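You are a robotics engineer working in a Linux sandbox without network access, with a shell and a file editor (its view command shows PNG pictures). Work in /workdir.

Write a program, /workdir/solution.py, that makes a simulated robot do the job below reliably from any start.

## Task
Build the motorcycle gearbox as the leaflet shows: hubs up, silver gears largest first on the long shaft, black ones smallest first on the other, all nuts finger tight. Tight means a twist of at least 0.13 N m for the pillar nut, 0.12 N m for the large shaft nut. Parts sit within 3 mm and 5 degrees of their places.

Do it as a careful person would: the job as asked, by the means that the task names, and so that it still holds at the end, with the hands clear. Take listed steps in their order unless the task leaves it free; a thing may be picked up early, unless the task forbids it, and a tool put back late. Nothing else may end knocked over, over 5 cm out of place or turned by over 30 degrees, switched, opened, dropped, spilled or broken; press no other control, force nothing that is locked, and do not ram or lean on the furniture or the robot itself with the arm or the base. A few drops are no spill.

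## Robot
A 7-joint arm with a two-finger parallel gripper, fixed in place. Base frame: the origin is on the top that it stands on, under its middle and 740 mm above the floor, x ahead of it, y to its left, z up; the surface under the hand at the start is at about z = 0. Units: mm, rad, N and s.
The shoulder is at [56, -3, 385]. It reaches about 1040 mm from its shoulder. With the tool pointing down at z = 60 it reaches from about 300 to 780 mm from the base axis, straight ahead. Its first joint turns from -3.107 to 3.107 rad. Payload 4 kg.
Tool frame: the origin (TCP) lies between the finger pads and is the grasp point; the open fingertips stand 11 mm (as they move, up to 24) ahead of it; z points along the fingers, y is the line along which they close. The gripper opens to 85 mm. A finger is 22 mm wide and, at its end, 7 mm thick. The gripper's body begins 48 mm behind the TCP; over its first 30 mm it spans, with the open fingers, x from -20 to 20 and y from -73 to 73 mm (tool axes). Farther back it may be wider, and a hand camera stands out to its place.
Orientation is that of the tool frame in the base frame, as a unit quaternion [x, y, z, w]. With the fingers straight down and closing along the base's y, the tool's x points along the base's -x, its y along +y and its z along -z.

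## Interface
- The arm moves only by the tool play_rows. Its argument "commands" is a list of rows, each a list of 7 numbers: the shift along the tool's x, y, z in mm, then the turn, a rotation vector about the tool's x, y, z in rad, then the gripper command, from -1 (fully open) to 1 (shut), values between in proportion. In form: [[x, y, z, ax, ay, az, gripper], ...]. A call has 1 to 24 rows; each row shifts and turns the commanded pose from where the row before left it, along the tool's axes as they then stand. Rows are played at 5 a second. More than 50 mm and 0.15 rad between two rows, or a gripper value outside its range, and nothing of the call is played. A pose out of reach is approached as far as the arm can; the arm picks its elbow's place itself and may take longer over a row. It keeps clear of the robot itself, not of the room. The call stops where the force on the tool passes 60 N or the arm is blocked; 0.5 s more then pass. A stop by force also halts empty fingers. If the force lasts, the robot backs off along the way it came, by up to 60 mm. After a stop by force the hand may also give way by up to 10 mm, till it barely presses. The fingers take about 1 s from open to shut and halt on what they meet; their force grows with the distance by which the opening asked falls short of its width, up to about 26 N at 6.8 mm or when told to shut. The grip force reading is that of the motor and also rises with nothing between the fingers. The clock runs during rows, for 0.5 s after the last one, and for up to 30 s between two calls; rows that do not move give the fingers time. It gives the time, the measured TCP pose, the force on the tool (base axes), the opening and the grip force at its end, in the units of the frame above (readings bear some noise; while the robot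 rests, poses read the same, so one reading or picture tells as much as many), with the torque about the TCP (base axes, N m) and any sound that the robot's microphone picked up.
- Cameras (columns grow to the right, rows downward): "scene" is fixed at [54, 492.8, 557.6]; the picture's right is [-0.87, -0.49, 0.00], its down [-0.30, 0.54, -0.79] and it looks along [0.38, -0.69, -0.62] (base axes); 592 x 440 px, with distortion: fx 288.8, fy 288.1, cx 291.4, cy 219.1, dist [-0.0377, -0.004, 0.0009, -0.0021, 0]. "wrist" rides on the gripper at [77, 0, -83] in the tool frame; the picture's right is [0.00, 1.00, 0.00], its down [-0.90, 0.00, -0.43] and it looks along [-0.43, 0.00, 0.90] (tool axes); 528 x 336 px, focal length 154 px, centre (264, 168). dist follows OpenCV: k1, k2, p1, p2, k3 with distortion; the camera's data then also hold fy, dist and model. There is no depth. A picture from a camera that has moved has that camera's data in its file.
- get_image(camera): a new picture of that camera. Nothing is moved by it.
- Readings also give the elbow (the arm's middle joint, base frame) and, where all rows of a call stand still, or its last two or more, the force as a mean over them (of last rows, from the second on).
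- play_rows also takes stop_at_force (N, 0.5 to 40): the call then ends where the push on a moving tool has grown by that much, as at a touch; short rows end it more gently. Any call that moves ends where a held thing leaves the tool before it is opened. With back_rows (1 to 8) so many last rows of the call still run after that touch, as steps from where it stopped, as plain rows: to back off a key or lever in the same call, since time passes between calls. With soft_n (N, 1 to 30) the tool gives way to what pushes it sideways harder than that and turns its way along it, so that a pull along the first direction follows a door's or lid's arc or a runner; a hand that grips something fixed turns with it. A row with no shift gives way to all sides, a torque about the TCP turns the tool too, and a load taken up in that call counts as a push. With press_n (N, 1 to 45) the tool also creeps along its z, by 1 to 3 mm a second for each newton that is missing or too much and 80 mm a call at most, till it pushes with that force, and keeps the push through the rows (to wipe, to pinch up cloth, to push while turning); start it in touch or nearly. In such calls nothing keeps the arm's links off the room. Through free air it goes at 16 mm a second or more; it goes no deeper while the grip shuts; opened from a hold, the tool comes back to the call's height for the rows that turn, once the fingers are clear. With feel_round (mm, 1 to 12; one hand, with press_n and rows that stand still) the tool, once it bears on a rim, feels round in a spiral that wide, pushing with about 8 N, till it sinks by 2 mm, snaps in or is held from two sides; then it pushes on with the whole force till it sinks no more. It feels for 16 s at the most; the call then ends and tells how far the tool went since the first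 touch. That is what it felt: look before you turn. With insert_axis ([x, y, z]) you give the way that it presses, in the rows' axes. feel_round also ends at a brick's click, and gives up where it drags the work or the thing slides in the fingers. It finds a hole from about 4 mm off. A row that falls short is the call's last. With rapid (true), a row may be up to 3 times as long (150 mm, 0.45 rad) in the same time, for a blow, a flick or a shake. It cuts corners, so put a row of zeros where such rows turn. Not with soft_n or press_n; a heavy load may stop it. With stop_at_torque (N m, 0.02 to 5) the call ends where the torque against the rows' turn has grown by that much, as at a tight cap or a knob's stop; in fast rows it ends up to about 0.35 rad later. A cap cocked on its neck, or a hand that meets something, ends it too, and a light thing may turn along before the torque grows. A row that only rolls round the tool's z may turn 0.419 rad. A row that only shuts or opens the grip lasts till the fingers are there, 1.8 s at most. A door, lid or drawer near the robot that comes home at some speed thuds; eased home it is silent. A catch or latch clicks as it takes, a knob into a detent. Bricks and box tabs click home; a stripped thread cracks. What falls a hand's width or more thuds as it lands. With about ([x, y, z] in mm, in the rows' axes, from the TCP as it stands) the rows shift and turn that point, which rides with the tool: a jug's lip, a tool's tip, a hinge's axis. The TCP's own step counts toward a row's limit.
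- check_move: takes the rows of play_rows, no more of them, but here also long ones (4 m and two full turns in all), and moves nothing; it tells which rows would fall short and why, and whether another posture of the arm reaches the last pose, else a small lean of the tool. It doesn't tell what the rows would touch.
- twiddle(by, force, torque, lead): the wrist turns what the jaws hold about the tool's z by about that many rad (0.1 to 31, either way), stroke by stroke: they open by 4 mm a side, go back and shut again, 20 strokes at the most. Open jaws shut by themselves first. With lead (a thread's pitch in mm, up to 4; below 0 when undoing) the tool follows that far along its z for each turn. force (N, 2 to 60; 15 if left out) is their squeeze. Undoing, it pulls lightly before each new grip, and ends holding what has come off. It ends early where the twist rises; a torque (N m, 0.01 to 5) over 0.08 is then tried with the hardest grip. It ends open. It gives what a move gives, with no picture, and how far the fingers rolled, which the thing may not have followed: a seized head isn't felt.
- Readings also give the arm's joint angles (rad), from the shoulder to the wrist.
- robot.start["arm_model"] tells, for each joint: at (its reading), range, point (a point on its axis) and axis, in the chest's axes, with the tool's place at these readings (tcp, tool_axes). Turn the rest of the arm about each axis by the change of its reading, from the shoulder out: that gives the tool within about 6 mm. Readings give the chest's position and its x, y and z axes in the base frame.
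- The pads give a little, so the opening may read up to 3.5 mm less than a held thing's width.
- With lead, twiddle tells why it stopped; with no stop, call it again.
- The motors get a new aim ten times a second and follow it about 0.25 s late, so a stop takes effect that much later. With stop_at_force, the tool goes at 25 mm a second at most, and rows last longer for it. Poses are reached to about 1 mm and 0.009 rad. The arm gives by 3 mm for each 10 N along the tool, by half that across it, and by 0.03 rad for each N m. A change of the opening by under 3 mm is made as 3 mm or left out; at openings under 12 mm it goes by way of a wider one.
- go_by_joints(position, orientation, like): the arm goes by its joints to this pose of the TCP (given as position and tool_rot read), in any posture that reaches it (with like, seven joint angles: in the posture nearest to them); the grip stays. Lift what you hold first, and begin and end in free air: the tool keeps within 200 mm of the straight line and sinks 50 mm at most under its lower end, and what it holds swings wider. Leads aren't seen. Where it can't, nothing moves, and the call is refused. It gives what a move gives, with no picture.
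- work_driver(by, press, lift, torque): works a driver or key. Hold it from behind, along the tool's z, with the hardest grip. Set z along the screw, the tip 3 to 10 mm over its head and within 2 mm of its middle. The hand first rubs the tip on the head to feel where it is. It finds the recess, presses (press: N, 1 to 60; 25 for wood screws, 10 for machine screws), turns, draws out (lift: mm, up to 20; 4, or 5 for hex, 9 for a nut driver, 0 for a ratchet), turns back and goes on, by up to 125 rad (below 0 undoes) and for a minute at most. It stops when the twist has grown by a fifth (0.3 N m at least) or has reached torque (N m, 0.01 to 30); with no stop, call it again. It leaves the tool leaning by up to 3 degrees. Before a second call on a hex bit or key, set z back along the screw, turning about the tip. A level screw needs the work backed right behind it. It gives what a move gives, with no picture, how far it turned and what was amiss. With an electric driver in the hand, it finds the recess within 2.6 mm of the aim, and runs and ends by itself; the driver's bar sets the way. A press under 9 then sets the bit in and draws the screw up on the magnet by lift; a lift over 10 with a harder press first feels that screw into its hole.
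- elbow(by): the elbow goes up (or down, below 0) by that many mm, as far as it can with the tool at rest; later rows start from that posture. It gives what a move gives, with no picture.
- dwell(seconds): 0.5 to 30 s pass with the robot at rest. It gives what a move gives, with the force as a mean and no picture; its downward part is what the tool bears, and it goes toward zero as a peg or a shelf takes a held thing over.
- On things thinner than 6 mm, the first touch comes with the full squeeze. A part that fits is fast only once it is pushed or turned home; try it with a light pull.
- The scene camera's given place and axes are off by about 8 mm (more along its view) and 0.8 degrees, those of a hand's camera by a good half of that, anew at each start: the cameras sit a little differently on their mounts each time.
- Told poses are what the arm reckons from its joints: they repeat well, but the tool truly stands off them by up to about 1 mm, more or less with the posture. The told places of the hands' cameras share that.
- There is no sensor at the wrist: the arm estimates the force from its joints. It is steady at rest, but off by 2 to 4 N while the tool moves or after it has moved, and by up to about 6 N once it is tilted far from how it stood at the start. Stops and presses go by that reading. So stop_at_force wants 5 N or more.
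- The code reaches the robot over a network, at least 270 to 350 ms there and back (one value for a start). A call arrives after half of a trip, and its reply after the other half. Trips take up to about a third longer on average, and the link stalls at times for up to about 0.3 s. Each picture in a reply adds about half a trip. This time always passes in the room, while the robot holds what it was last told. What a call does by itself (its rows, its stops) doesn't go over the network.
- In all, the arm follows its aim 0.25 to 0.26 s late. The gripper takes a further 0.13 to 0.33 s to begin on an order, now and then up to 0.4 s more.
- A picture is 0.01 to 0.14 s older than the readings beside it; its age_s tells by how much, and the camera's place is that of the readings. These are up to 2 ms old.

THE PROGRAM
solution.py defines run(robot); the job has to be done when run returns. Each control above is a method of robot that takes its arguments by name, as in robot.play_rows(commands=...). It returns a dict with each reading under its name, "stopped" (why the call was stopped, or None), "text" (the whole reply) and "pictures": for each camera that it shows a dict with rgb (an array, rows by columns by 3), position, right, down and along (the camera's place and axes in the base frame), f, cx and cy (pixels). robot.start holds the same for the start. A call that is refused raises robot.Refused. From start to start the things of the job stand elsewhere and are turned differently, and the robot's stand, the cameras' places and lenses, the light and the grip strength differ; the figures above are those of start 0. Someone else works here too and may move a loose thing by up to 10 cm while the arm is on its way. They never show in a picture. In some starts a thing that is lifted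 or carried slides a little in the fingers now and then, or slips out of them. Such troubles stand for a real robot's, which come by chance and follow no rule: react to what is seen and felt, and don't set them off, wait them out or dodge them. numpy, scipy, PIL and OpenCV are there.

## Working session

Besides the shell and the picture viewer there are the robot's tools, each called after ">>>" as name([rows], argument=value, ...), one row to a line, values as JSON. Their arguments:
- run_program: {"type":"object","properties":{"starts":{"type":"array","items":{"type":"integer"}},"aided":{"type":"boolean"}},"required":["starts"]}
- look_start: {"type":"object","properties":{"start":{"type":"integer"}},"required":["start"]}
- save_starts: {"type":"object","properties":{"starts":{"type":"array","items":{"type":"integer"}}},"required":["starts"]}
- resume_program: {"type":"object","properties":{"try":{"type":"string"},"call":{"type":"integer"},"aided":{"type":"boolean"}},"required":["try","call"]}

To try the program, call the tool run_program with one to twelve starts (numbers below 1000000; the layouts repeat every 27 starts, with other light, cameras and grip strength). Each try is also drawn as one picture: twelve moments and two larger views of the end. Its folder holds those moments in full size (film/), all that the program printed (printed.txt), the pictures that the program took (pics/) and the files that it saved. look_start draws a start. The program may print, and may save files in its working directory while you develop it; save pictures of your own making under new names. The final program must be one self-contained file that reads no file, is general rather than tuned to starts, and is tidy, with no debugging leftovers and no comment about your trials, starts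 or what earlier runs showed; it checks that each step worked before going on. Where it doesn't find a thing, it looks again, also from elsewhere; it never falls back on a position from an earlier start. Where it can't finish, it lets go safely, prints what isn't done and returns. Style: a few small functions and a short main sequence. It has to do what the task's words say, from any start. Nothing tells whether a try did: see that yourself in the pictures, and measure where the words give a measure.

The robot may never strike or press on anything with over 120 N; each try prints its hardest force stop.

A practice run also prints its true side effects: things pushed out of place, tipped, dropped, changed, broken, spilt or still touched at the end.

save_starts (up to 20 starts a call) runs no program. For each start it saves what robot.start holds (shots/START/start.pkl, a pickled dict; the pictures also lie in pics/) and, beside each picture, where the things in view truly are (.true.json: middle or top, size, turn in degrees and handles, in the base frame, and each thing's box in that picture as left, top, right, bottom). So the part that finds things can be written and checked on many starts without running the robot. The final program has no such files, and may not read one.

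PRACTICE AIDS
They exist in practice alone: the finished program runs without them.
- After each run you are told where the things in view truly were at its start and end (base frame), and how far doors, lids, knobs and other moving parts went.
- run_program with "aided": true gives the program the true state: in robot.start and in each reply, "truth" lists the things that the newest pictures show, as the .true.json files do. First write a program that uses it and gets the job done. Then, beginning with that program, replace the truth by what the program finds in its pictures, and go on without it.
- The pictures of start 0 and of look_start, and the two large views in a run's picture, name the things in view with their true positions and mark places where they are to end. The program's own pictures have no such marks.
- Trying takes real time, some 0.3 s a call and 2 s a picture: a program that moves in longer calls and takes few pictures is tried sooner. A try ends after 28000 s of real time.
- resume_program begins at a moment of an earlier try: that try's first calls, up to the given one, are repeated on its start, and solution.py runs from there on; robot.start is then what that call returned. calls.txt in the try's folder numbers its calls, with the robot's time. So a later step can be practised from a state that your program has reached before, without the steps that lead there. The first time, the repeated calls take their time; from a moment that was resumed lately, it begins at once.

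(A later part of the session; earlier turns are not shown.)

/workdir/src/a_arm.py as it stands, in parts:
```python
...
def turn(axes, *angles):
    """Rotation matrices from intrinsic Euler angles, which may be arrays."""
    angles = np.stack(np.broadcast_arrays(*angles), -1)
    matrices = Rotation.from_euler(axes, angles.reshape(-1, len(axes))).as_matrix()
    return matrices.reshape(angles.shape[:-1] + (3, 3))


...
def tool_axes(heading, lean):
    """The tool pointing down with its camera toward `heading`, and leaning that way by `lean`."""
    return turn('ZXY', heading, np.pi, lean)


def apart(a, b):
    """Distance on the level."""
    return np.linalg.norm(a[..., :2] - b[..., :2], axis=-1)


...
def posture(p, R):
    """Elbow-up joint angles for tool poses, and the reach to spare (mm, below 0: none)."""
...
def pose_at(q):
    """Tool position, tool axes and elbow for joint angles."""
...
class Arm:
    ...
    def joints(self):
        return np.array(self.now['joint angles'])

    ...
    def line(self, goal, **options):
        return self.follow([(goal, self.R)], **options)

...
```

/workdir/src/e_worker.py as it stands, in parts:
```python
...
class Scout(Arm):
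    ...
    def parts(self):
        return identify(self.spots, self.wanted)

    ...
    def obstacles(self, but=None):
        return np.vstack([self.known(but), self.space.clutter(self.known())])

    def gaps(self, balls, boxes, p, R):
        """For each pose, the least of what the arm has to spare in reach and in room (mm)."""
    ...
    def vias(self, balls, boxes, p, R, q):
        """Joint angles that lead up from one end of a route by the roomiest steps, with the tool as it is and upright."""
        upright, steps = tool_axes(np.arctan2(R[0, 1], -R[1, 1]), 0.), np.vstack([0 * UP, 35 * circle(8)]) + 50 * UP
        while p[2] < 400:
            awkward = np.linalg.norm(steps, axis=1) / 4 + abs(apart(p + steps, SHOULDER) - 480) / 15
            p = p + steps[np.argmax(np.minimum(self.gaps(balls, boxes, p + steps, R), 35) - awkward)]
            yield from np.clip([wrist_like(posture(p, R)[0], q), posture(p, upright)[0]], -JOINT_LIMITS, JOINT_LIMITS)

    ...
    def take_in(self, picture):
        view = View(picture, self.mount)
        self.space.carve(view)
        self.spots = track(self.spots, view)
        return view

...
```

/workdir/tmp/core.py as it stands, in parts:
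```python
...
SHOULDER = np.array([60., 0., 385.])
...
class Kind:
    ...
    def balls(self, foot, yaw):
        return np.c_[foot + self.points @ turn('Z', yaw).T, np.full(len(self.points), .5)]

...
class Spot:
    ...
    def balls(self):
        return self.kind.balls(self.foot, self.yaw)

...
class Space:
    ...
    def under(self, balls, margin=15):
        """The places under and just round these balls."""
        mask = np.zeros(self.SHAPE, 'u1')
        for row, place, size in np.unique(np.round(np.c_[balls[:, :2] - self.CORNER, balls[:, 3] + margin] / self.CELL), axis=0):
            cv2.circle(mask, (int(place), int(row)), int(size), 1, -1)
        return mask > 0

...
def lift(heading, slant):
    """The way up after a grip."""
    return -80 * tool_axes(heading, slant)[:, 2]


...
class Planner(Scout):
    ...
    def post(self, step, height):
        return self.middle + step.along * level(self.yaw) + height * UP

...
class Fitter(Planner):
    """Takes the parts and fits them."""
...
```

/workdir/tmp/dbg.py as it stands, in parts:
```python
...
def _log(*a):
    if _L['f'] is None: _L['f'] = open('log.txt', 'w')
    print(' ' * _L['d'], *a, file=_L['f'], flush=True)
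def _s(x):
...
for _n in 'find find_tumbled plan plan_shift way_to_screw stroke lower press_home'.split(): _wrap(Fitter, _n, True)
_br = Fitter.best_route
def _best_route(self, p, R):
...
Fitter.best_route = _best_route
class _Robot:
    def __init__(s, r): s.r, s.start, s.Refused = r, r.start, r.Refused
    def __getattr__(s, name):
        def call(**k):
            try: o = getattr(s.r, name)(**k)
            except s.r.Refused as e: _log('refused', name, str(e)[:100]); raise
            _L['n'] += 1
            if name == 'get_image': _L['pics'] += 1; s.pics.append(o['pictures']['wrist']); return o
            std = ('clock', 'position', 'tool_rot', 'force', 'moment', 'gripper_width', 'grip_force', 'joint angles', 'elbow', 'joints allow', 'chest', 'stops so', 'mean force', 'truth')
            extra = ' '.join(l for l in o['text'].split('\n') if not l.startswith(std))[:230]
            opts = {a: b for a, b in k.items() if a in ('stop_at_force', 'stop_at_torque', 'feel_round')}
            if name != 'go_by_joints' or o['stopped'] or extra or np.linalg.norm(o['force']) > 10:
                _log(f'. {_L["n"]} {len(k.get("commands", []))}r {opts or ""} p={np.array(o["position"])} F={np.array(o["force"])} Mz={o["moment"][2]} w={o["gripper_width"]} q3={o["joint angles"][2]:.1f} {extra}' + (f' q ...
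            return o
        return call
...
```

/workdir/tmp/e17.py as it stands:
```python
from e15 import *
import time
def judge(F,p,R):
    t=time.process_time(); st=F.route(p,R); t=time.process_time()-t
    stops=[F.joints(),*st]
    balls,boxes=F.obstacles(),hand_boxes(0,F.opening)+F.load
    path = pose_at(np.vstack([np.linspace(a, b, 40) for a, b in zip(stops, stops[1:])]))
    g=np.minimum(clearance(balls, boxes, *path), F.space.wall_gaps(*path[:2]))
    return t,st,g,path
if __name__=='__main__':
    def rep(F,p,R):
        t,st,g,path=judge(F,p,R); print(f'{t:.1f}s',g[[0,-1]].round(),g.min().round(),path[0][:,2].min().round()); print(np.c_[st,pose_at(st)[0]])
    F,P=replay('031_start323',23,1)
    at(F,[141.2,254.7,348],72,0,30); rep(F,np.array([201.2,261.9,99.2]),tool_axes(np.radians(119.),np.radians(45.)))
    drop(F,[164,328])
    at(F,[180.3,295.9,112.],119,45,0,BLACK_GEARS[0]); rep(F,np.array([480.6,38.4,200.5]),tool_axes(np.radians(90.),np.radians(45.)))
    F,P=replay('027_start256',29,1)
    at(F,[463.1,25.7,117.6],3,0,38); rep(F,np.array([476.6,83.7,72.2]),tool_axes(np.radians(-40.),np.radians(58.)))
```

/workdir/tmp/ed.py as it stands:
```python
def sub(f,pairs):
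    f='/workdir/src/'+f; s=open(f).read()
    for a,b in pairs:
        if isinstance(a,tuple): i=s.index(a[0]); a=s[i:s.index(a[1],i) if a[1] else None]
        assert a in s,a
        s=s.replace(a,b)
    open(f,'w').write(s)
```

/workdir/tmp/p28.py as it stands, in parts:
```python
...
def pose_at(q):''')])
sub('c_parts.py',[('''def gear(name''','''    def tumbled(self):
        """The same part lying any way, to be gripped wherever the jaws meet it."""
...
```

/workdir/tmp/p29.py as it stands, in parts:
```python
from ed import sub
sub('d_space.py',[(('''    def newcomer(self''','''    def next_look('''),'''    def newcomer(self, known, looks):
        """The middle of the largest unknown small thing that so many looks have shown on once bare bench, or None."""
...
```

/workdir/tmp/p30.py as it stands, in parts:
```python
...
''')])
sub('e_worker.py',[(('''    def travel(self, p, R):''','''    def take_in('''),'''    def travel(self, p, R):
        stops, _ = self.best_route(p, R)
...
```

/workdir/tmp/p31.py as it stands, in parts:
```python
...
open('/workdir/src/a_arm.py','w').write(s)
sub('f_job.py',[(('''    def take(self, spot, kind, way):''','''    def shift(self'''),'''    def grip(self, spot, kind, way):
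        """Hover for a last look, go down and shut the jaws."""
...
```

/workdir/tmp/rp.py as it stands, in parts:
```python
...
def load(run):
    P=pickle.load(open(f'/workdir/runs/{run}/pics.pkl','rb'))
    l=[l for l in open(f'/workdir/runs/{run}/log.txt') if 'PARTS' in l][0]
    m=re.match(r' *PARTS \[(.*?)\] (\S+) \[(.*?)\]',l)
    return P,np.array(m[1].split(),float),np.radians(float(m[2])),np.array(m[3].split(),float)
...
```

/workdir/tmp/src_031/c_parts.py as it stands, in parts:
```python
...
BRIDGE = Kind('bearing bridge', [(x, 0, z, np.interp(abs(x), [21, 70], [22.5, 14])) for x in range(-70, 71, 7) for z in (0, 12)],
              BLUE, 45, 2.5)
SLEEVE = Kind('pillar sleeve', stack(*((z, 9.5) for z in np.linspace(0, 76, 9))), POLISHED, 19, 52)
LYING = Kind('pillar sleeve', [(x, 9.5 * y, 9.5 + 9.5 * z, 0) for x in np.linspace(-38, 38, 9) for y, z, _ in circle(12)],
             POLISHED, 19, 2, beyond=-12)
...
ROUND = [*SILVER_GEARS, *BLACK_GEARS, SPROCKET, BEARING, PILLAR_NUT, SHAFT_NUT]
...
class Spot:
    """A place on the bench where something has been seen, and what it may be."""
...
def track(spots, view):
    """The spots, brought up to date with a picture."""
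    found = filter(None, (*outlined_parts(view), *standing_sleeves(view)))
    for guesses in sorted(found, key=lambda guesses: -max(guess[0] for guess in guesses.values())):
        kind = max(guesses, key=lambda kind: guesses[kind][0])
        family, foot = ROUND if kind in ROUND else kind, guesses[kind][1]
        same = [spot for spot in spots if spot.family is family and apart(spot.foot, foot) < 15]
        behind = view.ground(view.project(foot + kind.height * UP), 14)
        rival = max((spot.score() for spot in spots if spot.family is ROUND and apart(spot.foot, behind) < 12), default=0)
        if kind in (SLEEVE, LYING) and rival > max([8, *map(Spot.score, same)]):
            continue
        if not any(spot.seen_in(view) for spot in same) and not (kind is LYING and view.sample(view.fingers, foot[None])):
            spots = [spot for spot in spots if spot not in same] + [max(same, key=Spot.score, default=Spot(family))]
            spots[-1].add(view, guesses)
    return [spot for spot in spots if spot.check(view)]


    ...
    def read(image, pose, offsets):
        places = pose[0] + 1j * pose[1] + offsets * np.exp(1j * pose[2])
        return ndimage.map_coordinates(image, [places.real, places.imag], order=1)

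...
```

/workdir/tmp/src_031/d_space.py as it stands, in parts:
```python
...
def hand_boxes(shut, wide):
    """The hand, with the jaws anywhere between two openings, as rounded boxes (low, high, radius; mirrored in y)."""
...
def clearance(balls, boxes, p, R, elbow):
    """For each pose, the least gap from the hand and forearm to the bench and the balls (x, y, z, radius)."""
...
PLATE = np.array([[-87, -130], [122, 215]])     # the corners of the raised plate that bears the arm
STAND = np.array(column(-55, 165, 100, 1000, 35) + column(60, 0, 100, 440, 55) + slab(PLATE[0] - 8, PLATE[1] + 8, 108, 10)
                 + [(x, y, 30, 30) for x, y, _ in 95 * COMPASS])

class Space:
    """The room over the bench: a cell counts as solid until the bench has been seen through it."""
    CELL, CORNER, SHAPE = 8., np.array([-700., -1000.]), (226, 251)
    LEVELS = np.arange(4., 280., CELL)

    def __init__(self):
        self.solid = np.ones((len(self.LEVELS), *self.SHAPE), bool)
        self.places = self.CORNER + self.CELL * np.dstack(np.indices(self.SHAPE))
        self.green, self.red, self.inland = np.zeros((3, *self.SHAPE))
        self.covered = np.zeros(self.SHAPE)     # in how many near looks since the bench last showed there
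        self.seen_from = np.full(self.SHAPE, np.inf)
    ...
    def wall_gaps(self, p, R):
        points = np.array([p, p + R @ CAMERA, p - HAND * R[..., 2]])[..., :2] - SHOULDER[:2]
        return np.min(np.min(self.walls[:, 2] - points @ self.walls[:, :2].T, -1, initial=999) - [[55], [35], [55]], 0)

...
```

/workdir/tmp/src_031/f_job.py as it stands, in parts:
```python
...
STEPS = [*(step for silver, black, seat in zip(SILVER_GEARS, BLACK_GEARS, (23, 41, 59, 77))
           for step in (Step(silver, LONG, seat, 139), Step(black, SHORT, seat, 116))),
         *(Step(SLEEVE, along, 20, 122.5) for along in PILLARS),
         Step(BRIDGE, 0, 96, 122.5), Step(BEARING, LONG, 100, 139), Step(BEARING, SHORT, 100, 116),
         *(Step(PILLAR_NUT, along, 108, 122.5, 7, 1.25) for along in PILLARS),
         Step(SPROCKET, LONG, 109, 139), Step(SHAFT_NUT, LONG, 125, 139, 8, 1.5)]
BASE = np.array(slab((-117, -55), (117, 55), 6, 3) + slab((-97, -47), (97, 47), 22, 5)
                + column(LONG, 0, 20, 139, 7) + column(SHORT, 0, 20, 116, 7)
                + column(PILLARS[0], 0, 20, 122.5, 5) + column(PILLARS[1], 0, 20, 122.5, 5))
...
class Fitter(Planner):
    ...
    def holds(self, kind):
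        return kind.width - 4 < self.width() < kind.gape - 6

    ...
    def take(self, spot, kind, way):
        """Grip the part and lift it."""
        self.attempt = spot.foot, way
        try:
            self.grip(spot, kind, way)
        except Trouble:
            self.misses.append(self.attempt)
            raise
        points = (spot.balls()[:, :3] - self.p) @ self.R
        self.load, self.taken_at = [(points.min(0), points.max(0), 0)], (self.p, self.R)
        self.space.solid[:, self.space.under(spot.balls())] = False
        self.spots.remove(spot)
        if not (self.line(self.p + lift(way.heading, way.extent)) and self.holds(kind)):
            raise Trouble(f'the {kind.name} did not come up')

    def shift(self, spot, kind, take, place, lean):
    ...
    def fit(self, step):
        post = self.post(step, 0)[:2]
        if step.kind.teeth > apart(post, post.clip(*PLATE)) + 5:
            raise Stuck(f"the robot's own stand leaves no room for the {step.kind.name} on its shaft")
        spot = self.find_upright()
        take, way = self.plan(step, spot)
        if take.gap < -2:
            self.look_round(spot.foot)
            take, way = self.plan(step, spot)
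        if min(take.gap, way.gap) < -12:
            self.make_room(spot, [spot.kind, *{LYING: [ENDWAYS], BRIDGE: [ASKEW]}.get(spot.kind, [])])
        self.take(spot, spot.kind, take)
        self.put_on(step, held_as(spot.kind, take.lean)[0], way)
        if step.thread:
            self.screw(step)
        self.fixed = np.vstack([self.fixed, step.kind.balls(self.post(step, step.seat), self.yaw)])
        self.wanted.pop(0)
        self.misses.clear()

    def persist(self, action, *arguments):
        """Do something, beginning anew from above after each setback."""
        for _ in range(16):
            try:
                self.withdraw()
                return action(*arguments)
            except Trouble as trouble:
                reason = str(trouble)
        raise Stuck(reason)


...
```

```bash
cd /workdir/tmp; cat > e19.py <<'E'
from e17 import *
KINDS={k.name:k for k in [*ROUND,BRIDGE,SLEEVE]}
def go(run):
    P,mid,yaw,mount=load(run); F=Fitter(R0()); F.mount,F.middle,F.yaw=mount,mid,yaw
    n=0; p=None; R=None; prev=''; held=None; out=[]; done=0
    for l in open(f'/workdir/runs/{run}/log.txt'):
        s=l.strip()
        m=re.search(r' pic (\d+)\]',s)
        if m:
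            while n<int(m[1]): F.take_in(P[n]); n+=1
        if s.startswith('PARTS'): F.fixed=np.vstack([STAND, np.c_[F.middle + BASE[:, :3] @ turn('Z', F.yaw).T, BASE[:, 3]]])
        if s.startswith('DONE'): st=STEPS[done]; done+=1; F.fixed=np.vstack([F.fixed, st.kind.balls(F.post(st, st.seat), F.yaw)]); F.wanted.pop(0)
        if s.startswith('.'):
            p=np.array(re.search(r'p=\[(.*?)\]',s)[1].split(),float); w=float(re.search(r'w=(\S+)',s)[1])
        if s.startswith('take'):
            m=re.match(r'take <(.*?) \[(.*?)\] y(\S+)',s); held=(KINDS[m[1]],np.array(m[2].split(),float),np.radians(float(m[3])))
        if s.startswith('travel'):
            m=re.match(r'travel \[(.*?)\] h(\S+)l(\S+)',s); g=np.array(m[1].split(),float); G=tool_axes(np.radians(float(m[2])),np.radians(float(m[3])))
            if R is not None:
                F.p,F.R=p,R; F.now=dict(F.now); F.now['joint angles']=posture(p,R)[0]; F.opening=w; F.load=[]
                if prev.startswith(('put_on','set_down')):
                    F.opening=0; k,foot,y=held
                    sp=[q for q in F.parts() if q and apart(q.foot,foot)<10]
                    if sp:
                        k=sp[0].kind; F.space.solid[:,F.space.under(sp[0].balls())]=False; F.spots.remove(sp[0])
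                        pts=(k.balls(foot,y)[:,:3]+(p[2]-80>20)*0-(p-lift(np.arctan2(R[0,1],-R[1,1]),np.clip(np.arcsin(R[2,0]),-.3,.3))))@R; F.load=[(pts.min(0),pts.max(0),0)]
                t,st,gp,path=judge(F,g,G)
                out.append((t,len(st),gp.min()-min(gp[0],gp[-1],25),gp.min()))
                if t>8 or (gp.min()<5 and gp.min()<min(gp[0],gp[-1])-5): print(' ',run,n,f'{t:.0f}s legs {len(st)}',gp[[0,-1]].round(),gp.min().round(),p,s[:50],flush=True)
            p,R=g,G
        if not s.startswith(('.','plan','find')): prev=s
    o=np.array(out); print(run,len(o),'cpu',o[:,0].sum().round(),'legs',np.bincount(o[:,1].astype(int)),'worst',np.sort(o[:,2])[:5].round(),flush=True)
for r in sys.argv[1:]: go(r)
E
(OMP_NUM_THREADS=1 python e19.py 031_start309 031_start311 031_start313 031_start315 > o1.txt 2>&1 &  OMP_NUM_THREADS=1 python e19.py 031_start312 031_start316 031_start317 031_start319 > o2.txt 2>&1; wait); cat o1.txt o2.txt
```

```text
031_start309 71 cpu 10.0 legs [ 0 57 14] worst [-6. -5. -5. -4. -4.]
  031_start311 11 1s legs 3 [29. 36.] -5.0 [630.  489.5 333.7] travel [-42.9 444.4 337. ] h138l-0 [call 28 t=55 p
031_start311 85 cpu 19.0 legs [ 0 57 26  2] worst [-30.  -7.  -5.  -4.  -3.]
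031_start313 109 cpu 15.0 legs [ 0 85 23  1] worst [-8. -6. -5. -4. -4.]
031_start315 90 cpu 14.0 legs [ 0 71 18  1] worst [-7. -7. -7. -6. -6.]
  031_start312 12 1s legs 3 [66. 34.] -28.0 [782.5  67.  359.9] travel [ 241.8 -503.6  337. ] h-70l0 [call 29 t=60
031_start312 90 cpu 13.0 legs [ 0 68 21  1] worst [-53.  -6.  -5.  -4.  -3.]
031_start316 76 cpu 9.0 legs [ 0 61 15] worst [-6. -6. -6. -5. -4.]
  031_start317 47 10s legs 4 [33. 80.] 28.0 [352.7 256.3 106.4] travel [ 516. -248.  106.] h-30l0 [call 217 t=525 
031_start317 91 cpu 33.0 legs [ 0 66 22  1  2] worst [-8. -7. -7. -6. -5.]
  031_start319 9 1s legs 3 [49. 34.] -5.0 [752.9 176.5 319.9] travel [ 193.8 -549.2  337. ] h-76l0 [call 22 t=47
031_start319 74 cpu 13.0 legs [ 0 62 10  2] worst [-30.  -8.  -7.  -7.  -6.]
```

```bash
cd /workdir/tmp; python - <<'E'
from ed import sub
sub('e_worker.py',[(("        while p[2] < 400:","            yield from np.clip"),'''        for _ in range(7):
            tries = np.minimum(p + steps, [np.inf, np.inf, 400])
            awkward = np.linalg.norm(steps, axis=1) / 4 + abs(apart(tries, SHOULDER) - 480) / 10
            p = tries[np.argmax(np.minimum(self.gaps(balls, boxes, tries, R), 35) - awkward)]
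''')])
E
cat ../src/[a-f]_*.py > core.py; OMP_NUM_THREADS=1 python e17.py
(OMP_NUM_THREADS=1 python e19.py 031_start311 031_start310 031_start314 027_start256 027_start264 > o1.txt 2>&1 &  OMP_NUM_THREADS=1 python e19.py 031_start312 031_start317 031_start319 031_start320 031_start323 > o2.txt 2>&1; wait); cat o1.txt o2.txt
```

```text
10.8s [79. 32.] 7.0 99.0
[[  0.2    0.31   0.     2.03   2.34  -1.23  -0.82 300.19 261.9  349.2 ]
 [  0.14   0.36   0.     2.19   2.31  -1.11  -0.62 275.45 237.15 299.2 ]
 [  0.23   0.47   0.     2.3    2.14  -0.94  -0.45 250.7  261.9  249.2 ]
 [  0.28   0.8    0.     2.48   1.66  -0.76   0.2  201.2  261.9  149.2 ]
 [  0.28   0.98   0.     2.46   1.49  -0.76   0.43 201.2  261.9   99.2 ]]
9.2s [ 9. 26.] 1.0 112.0
[[  0.43   0.75   0.     2.51   1.53  -0.78   0.17 180.3  295.9  162.  ]
 [  0.26   0.39   0.     2.39   2.11  -0.93  -0.45 215.3  260.9  262.  ]
 [  0.15   0.27   0.     2.27   2.31  -1.11  -0.63 240.05 236.15 312.  ]
 [  0.22   0.21   0.     2.11   2.34  -1.23  -0.84 264.8  260.9  362.  ]
 [ -0.41   0.77  -0.     1.82  -0.82   1.1    2.57 480.6   38.4  200.5 ]]
11.8s [42. 46.] 26.0 72.0
[[  0.05   0.47   0.     1.54   0.     1.13  -0.   533.1   25.7  317.6 ]
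 [  0.61   0.34   0.     2.13  -1.76  -0.99   0.81 536.35  23.95 372.2 ]
 [  0.86   1.18   0.     2.14  -1.45  -1.02  -0.21 476.6   83.7   72.2 ]]
031_start311 85 cpu 25.0 legs [ 0 56 25  4] worst [-7. -4. -3. -3. -3.]
031_start310 87 cpu 24.0 legs [ 0 67 18  1  1] worst [-6. -5. -5. -4. -3.]
031_start314 81 cpu 15.0 legs [ 0 65 15  1] worst [-6. -6. -5. -5. -4.]
  027_start256 21 10s legs 3 [46. -8.] -8.0 [491.   29.5 115.2] travel [413.2 -40.4 200.5] h-135l45 [call 58 t=141
  027_start256 29 12s legs 3 [42. 46.] 26.0 [463.1  25.7 117.6] travel [476.6  83.7  72.2] h-40l58 [call 104 t=243
  027_start256 30 9s legs 3 [85. 44.] 31.0 [531.6  37.7 194.3] travel [466.2  23.2 118. ] h3l0 [call 114 t=275 pi
027_start256 173 cpu 62.0 legs [  0 152  17   4] worst [-7. -4. -3. -2. -1.]
027_start264 81 cpu 17.0 legs [ 0 61 19  1] worst [-6. -6. -5. -5. -3.]
031_start312 90 cpu 18.0 legs [ 0 68 22] worst [-6. -4. -4. -3. -3.]
  031_start317 29 12s legs 5 [14. 27.] 14.0 [160.  453.3 114.4] travel [374.6 -21.8 201.8] h105l-15 [call 110 t=27
031_start317 91 cpu 49.0 legs [ 0 64 20  5  1  1] worst [-6. -5. -4. -4. -4.]
031_start319 74 cpu 19.0 legs [ 0 62 11  1] worst [-8. -7. -7. -6. -6.]
031_start320 73 cpu 11.0 legs [ 0 51 22] worst [-7. -6. -5. -5. -5.]
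  031_start323 22 12s legs 5 [79. 32.] 7.0 [141.2 254.4 348. ] travel [201.2 261.9  99.2] h119l45 [call 71 t=197 
  031_start323 23 10s legs 5 [ 9. 24.] 1.0 [180.2 295.9 112.4] travel [480.6  38.4 200.5] h90l45 [call 81 t=222 p
031_start323 65 cpu 38.0 legs [ 0 46 15  2  0  2] worst [-18.  -8.  -2.  -1.  -0.]
```

```bash
cd /workdir/tmp; python - <<'E'
from ed import sub
sub('c_parts.py',[("""        if kind in (SLEEVE, LYING) and rival > max([8, *map(Spot.score, same)]):
""","""        if not from_plate(foot) or kind in (SLEEVE, LYING) and rival > max([8, *map(Spot.score, same)]):
""")])
sub('d_space.py',[("""

class Space:""","""

def from_plate(point):
    return apart(point, point[:2].clip(*PLATE))


class Space:""")])
sub('f_job.py',[("""        post = self.post(step, 0)[:2]
        if step.kind.teeth > apart(post, post.clip(*PLATE)) + 5:""","""        if step.kind.teeth > from_plate(self.post(step, 0)) + 5:"""),
("""        if not (self.line(self.p + lift(way.heading, way.extent)) and self.holds(kind)):
""","""        self.line(self.p + lift(way.heading, way.extent))
        if self.now['stopped'] or not self.holds(kind):
""")])
s=open('dbg.py').read()
i=s.index('_br = Fitter.best_route'); j=s.index('class _Robot')
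s=s[:i]+'''_br = Fitter.route
def _route(self, p, R):
    r = _br(self, p, R)
    stops = [self.joints(), *r]
    path = pose_at(np.vstack([np.linspace(a, b, 24) for a, b in zip(stops, stops[1:])]))
    g = np.minimum(clearance(self.obstacles(), hand_boxes(0, self.opening) + self.load, *path), self.space.wall_gaps(*path[:2]))
    if g.min() < min(0, g[0], g[-1]): _log(f'TIGHT route {g.min():.0f} ({g[0]:.0f} {g[-1]:.0f}) n{len(r)} from {_s(self.p)} {_s(self.R)}')
    return r
Fitter.route = _route
'''+s[j:]
open('dbg.py','w').write(s)
E
awk '/ 179 2r/{f=1} f' ../runs/031_start323/log.txt | grep -vE "look_at|withdraw|travel|plan| fit " | sed -E 's/F=.*w=/w=/' | cut -c1-150 | head -130
```

```text
    . 179 2r {'stop_at_force': 7} p=[ 448.5 -204.4   69. ] w=27.6 q3=0.0 
    . 180 1r  p=[ 448.6 -204.5   69.3] w=37.6 q3=0.0 
   TROUBLE the smallest black gear does not lie upright
  . 181 3r  p=[ 448.1 -204.6  194.9] w=37.6 q3=0.0 
  find -> <smallest black gear [ 442.1 -171.6    0. ] y33 s35 n2>
  take <smallest black gear [ 442.1 -171.6    0. ] y33 s35 n2> smallest black gear (gap 47.8 h333 l0 z0.0) [call 185 t=463 pic 40]
   . 186 1r  p=[ 372.  -140.6  117.8] w=30.4 q3=-0.0 
   . 189 2r  p=[ 439.3 -170.6   74.6] w=30.4 q3=0.0 
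   . 190 1r {'stop_at_force': 7} p=[ 439.9 -170.7   34.5] w=30.4 q3=0.0 
   . 191 1r  p=[ 439.9 -170.6   34.5] w=27.2 q3=0.0 
   TROUBLE the fingers missed the smallest black gear
  . 192 1r  p=[ 439.9 -170.6   34.4] w=36.8 q3=0.0 
  . 193 4r  p=[ 439.2 -170.1  194.8] w=36.8 q3=0.0 
  find -> <smallest black gear [ 442.4 -172.3    0. ] y24 s69 n4>
  take <smallest black gear [ 442.4 -172.3    0. ] y24 s69 n4> smallest black gear (gap 47.8 h369 l0 z0.0) [call 195 t=480 pic 42]
   . 196 1r  p=[ 369.6 -138.7  117.8] w=30.0 q3=-0.0 
   . 199 2r  p=[ 439.  -173.2   74.7] w=30.0 q3=-0.0 
   . 200 1r {'stop_at_force': 7} p=[ 438.9 -173.1   34.4] w=30.0 q3=-0.0 
   . 201 1r  p=[ 439.  -173.1   34.9] w=19.2 q3=-0.0 
   . 202 2r  p=[ 438.5 -173.   114.9] w=14.8 q3=-0.0 
  put_on smallest black gear@-21 [ 0.  -0.  34.8] (gap 2.5 h-0 l0 z41.0) [call 202 t=495 pic 43]
    . 203 0r  p=[ 438.9 -173.2  114.9] w=0.0 q3=-0.0 stopped: the held thing left the tool; the commanded pose is now the measured one q=[-0.445, 0.70
    TROUBLE a move was cut short
  . 204 1r  p=[ 438.8 -173.1  114.9] w=28.8 q3=-0.0 
  . 205 2r  p=[ 438.2 -173.   195.7] w=28.8 q3=-0.0 
  find -> <smallest black gear [ 458.9 -175.1    0. ] y-29 s32 n2>
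  take <smallest black gear [ 458.9 -175.1    0. ] y-29 s32 n2> smallest black gear (gap 47.8 h-29 l0 z0.0) [call 209 t=504 pic 45]
   . 210 1r  p=[ 388.7 -144.5  118.1] w=28.8 q3=0.0 
   TROUBLE something is in the way of the smallest black gear
  . 213 2r  p=[ 458.7 -175.2  195.4] w=28.8 q3=0.0 
  find -> <smallest black gear [ 458.5 -175.4    0. ] y-29 s77 n4>
  take <smallest black gear [ 458.5 -175.4    0. ] y-29 s77 n4> smallest black gear (gap 47.8 h16 l0 z0.0) [call 215 t=514 pic 47]
   . 216 1r  p=[ 385.4 -143.   117.7] w=28.8 q3=-0.0 
   . 219 2r  p=[ 455.5 -176.1   74.5] w=28.8 q3=-0.0 
   . 220 1r {'stop_at_force': 7} p=[ 455.1 -175.7   34.1] w=28.8 q3=-0.0 
   . 221 1r  p=[ 455.5 -176.3   36.5] w=26.4 q3=-0.0 
   TROUBLE the fingers missed the smallest black gear
  . 222 1r  p=[ 455.6 -176.2   34.5] w=36.8 q3=-0.0 
  . 223 4r  p=[ 455.3 -175.4  195.5] w=36.8 q3=-0.0 
  find -> <smallest black gear [ 458.8 -174.4    0. ] y-24 s124 n6>
  turn_over <smallest black gear [ 458.8 -174.4    0. ] y-24 s124 n6> smallest black gear [1.2 1.1 1. ] [call 225 t=532 pic 49]
   take <smallest black gear [ 458.8 -174.4    0. ] y-24 s124 n6> smallest black gear (gap 14.6 h6 l58 z0.3) [call 225 t=532 pic 49]
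    . 226 1r  p=[ 384.9 -144.8  117.4] w=36.8 q3=0.0 
    . 231 2r  p=[ 416.8 -177.6   45.4] w=36.8 q3=-0.1 
    . 232 1r {'stop_at_force': 7} p=[ 450.2 -173.8   24.3] w=36.8 q3=-0.2 
    . 233 1r  p=[ 450.3 -174.1   24.6] w=27.6 q3=-0.2 
    . 234 2r  p=[ 426.6 -176.9  100.7] w=27.6 q3=-0.1 
   set_down [ 448.7 -204.4   72.6] h-105l-65 [call 234 t=549 pic 50]
    . 240 2r {'stop_at_force': 7} p=[ 448.7 -204.2   69. ] w=27.6 q3=0.0 
    . 241 1r  p=[ 448.7 -204.2   69.2] w=37.2 q3=0.0 
   TROUBLE the smallest black gear does not lie upright
  . 242 3r  p=[ 448.  -204.6  195.2] w=37.2 q3=0.0 
  find -> <smallest black gear [ 455.  -190.6    0. ] y69 s26 n2>
  take <smallest black gear [ 455.  -190.6    0. ] y69 s26 n2> smallest black gear (gap 47.8 h339 l0 z0.0) [call 246 t=578 pic 52]
   . 247 1r  p=[ 385.8 -157.4  118. ] w=30.4 q3=-0.0 
   . 250 2r  p=[ 452.2 -189.4   74.5] w=30.4 q3=0.0 
   . 251 1r {'stop_at_force': 7} p=[ 451.6 -189.4   34.1] w=30.4 q3=0.0 
   . 252 1r  p=[ 451.7 -189.4   34.5] w=27.6 q3=0.0 
   TROUBLE the fingers missed the smallest black gear
  . 253 1r  p=[ 451.6 -189.3   34.4] w=37.2 q3=0.0 
  . 254 4r  p=[ 452.1 -189.3  195.4] w=37.2 q3=0.0 
  find -> <smallest black gear [ 455.2 -189.9    0. ] y71 s63 n4>
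  take <smallest black gear [ 455.2 -189.9    0. ] y71 s63 n4> smallest black gear (gap 47.8 h296 l0 z0.0) [call 256 t=595 pic 54]
   . 257 1r  p=[ 382.7 -155.8  118. ] w=30.4 q3=0.0 
   . 260 2r  p=[ 453.  -187.    74.7] w=30.4 q3=0.0 
   . 261 1r {'stop_at_force': 7} p=[ 453.3 -186.8   34.5] w=30.4 q3=0.0 
   . 262 1r  p=[ 453.2 -186.7   34.3] w=28.4 q3=0.0 
   TROUBLE the fingers missed the smallest black gear
  . 263 1r  p=[ 453.2 -186.7   34.2] w=38.8 q3=0.0 
  . 264 4r  p=[ 452.5 -187.1  195.2] w=38.8 q3=-0.0 
  find -> <smallest black gear [ 454.6 -190.2    0. ] y70 s100 n6>
  turn_over <smallest black gear [ 454.6 -190.2    0. ] y70 s100 n6> smallest black gear [1.2 1.1 1. ] [call 266 t=614 pic 56]
   take <smallest black gear [ 454.6 -190.2    0. ] y70 s100 n6> smallest black gear (gap 13.1 h70 l58 z0.3) [call 266 t=614 pic 56]
    . 267 1r  p=[ 383.8 -153.5  117.9] w=38.8 q3=-0.0 
    . 271 2r  p=[ 440.9 -227.9   45.1] w=38.8 q3=-0.1 
    . 272 1r {'stop_at_force': 7} p=[ 452.2 -194.8   24.9] w=38.8 q3=-0.1 
    . 273 1r  p=[ 452.2 -195.9   24.8] w=18.0 q3=-0.1 
    TROUBLE the fingers missed the smallest black gear
  . 274 1r  p=[ 452.2 -195.9   24.7] w=29.6 q3=-0.1 
  . 275 4r  p=[ 451.9 -195.1  194.9] w=29.6 q3=-0.1 
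  find -> <smallest black gear [ 456.  -190.7    0. ] y72 s138 n8>
  take <smallest black gear [ 456.  -190.7    0. ] y72 s138 n8> smallest black gear (gap 47.8 h387 l0 z0.0) [call 278 t=645 pic 58]
   . 279 1r  p=[ 385.6 -153.3  117.9] w=29.6 q3=0.0 
   . 282 2r  p=[ 452.5 -192.4   74.5] w=29.6 q3=-0.0 
   . 283 1r {'stop_at_force': 7} p=[ 453.2 -192.8   34.3] w=29.2 q3=-0.0 
   . 284 1r  p=[ 453.  -192.6   34.3] w=28.0 q3=-0.0 
   TROUBLE the fingers missed the smallest black gear
  . 285 1r  p=[ 453.  -192.6   34.3] w=37.6 q3=-0.0 
  . 286 4r  p=[ 452.9 -192.6  195.2] w=37.6 q3=-0.0 
 . 287 2r  p=[ 452.9 -192.8  279.7] w=37.6 q3=-0.0 
 END cpu 75.367809482
```

```bash
cd /workdir/tmp; python - <<'E'
from ed import sub
sub('f_job.py',[("for _ in range(16):","for _ in range(28):")])
E
cd ..; tmp/build.sh
```

```text
1294 solution.py
```

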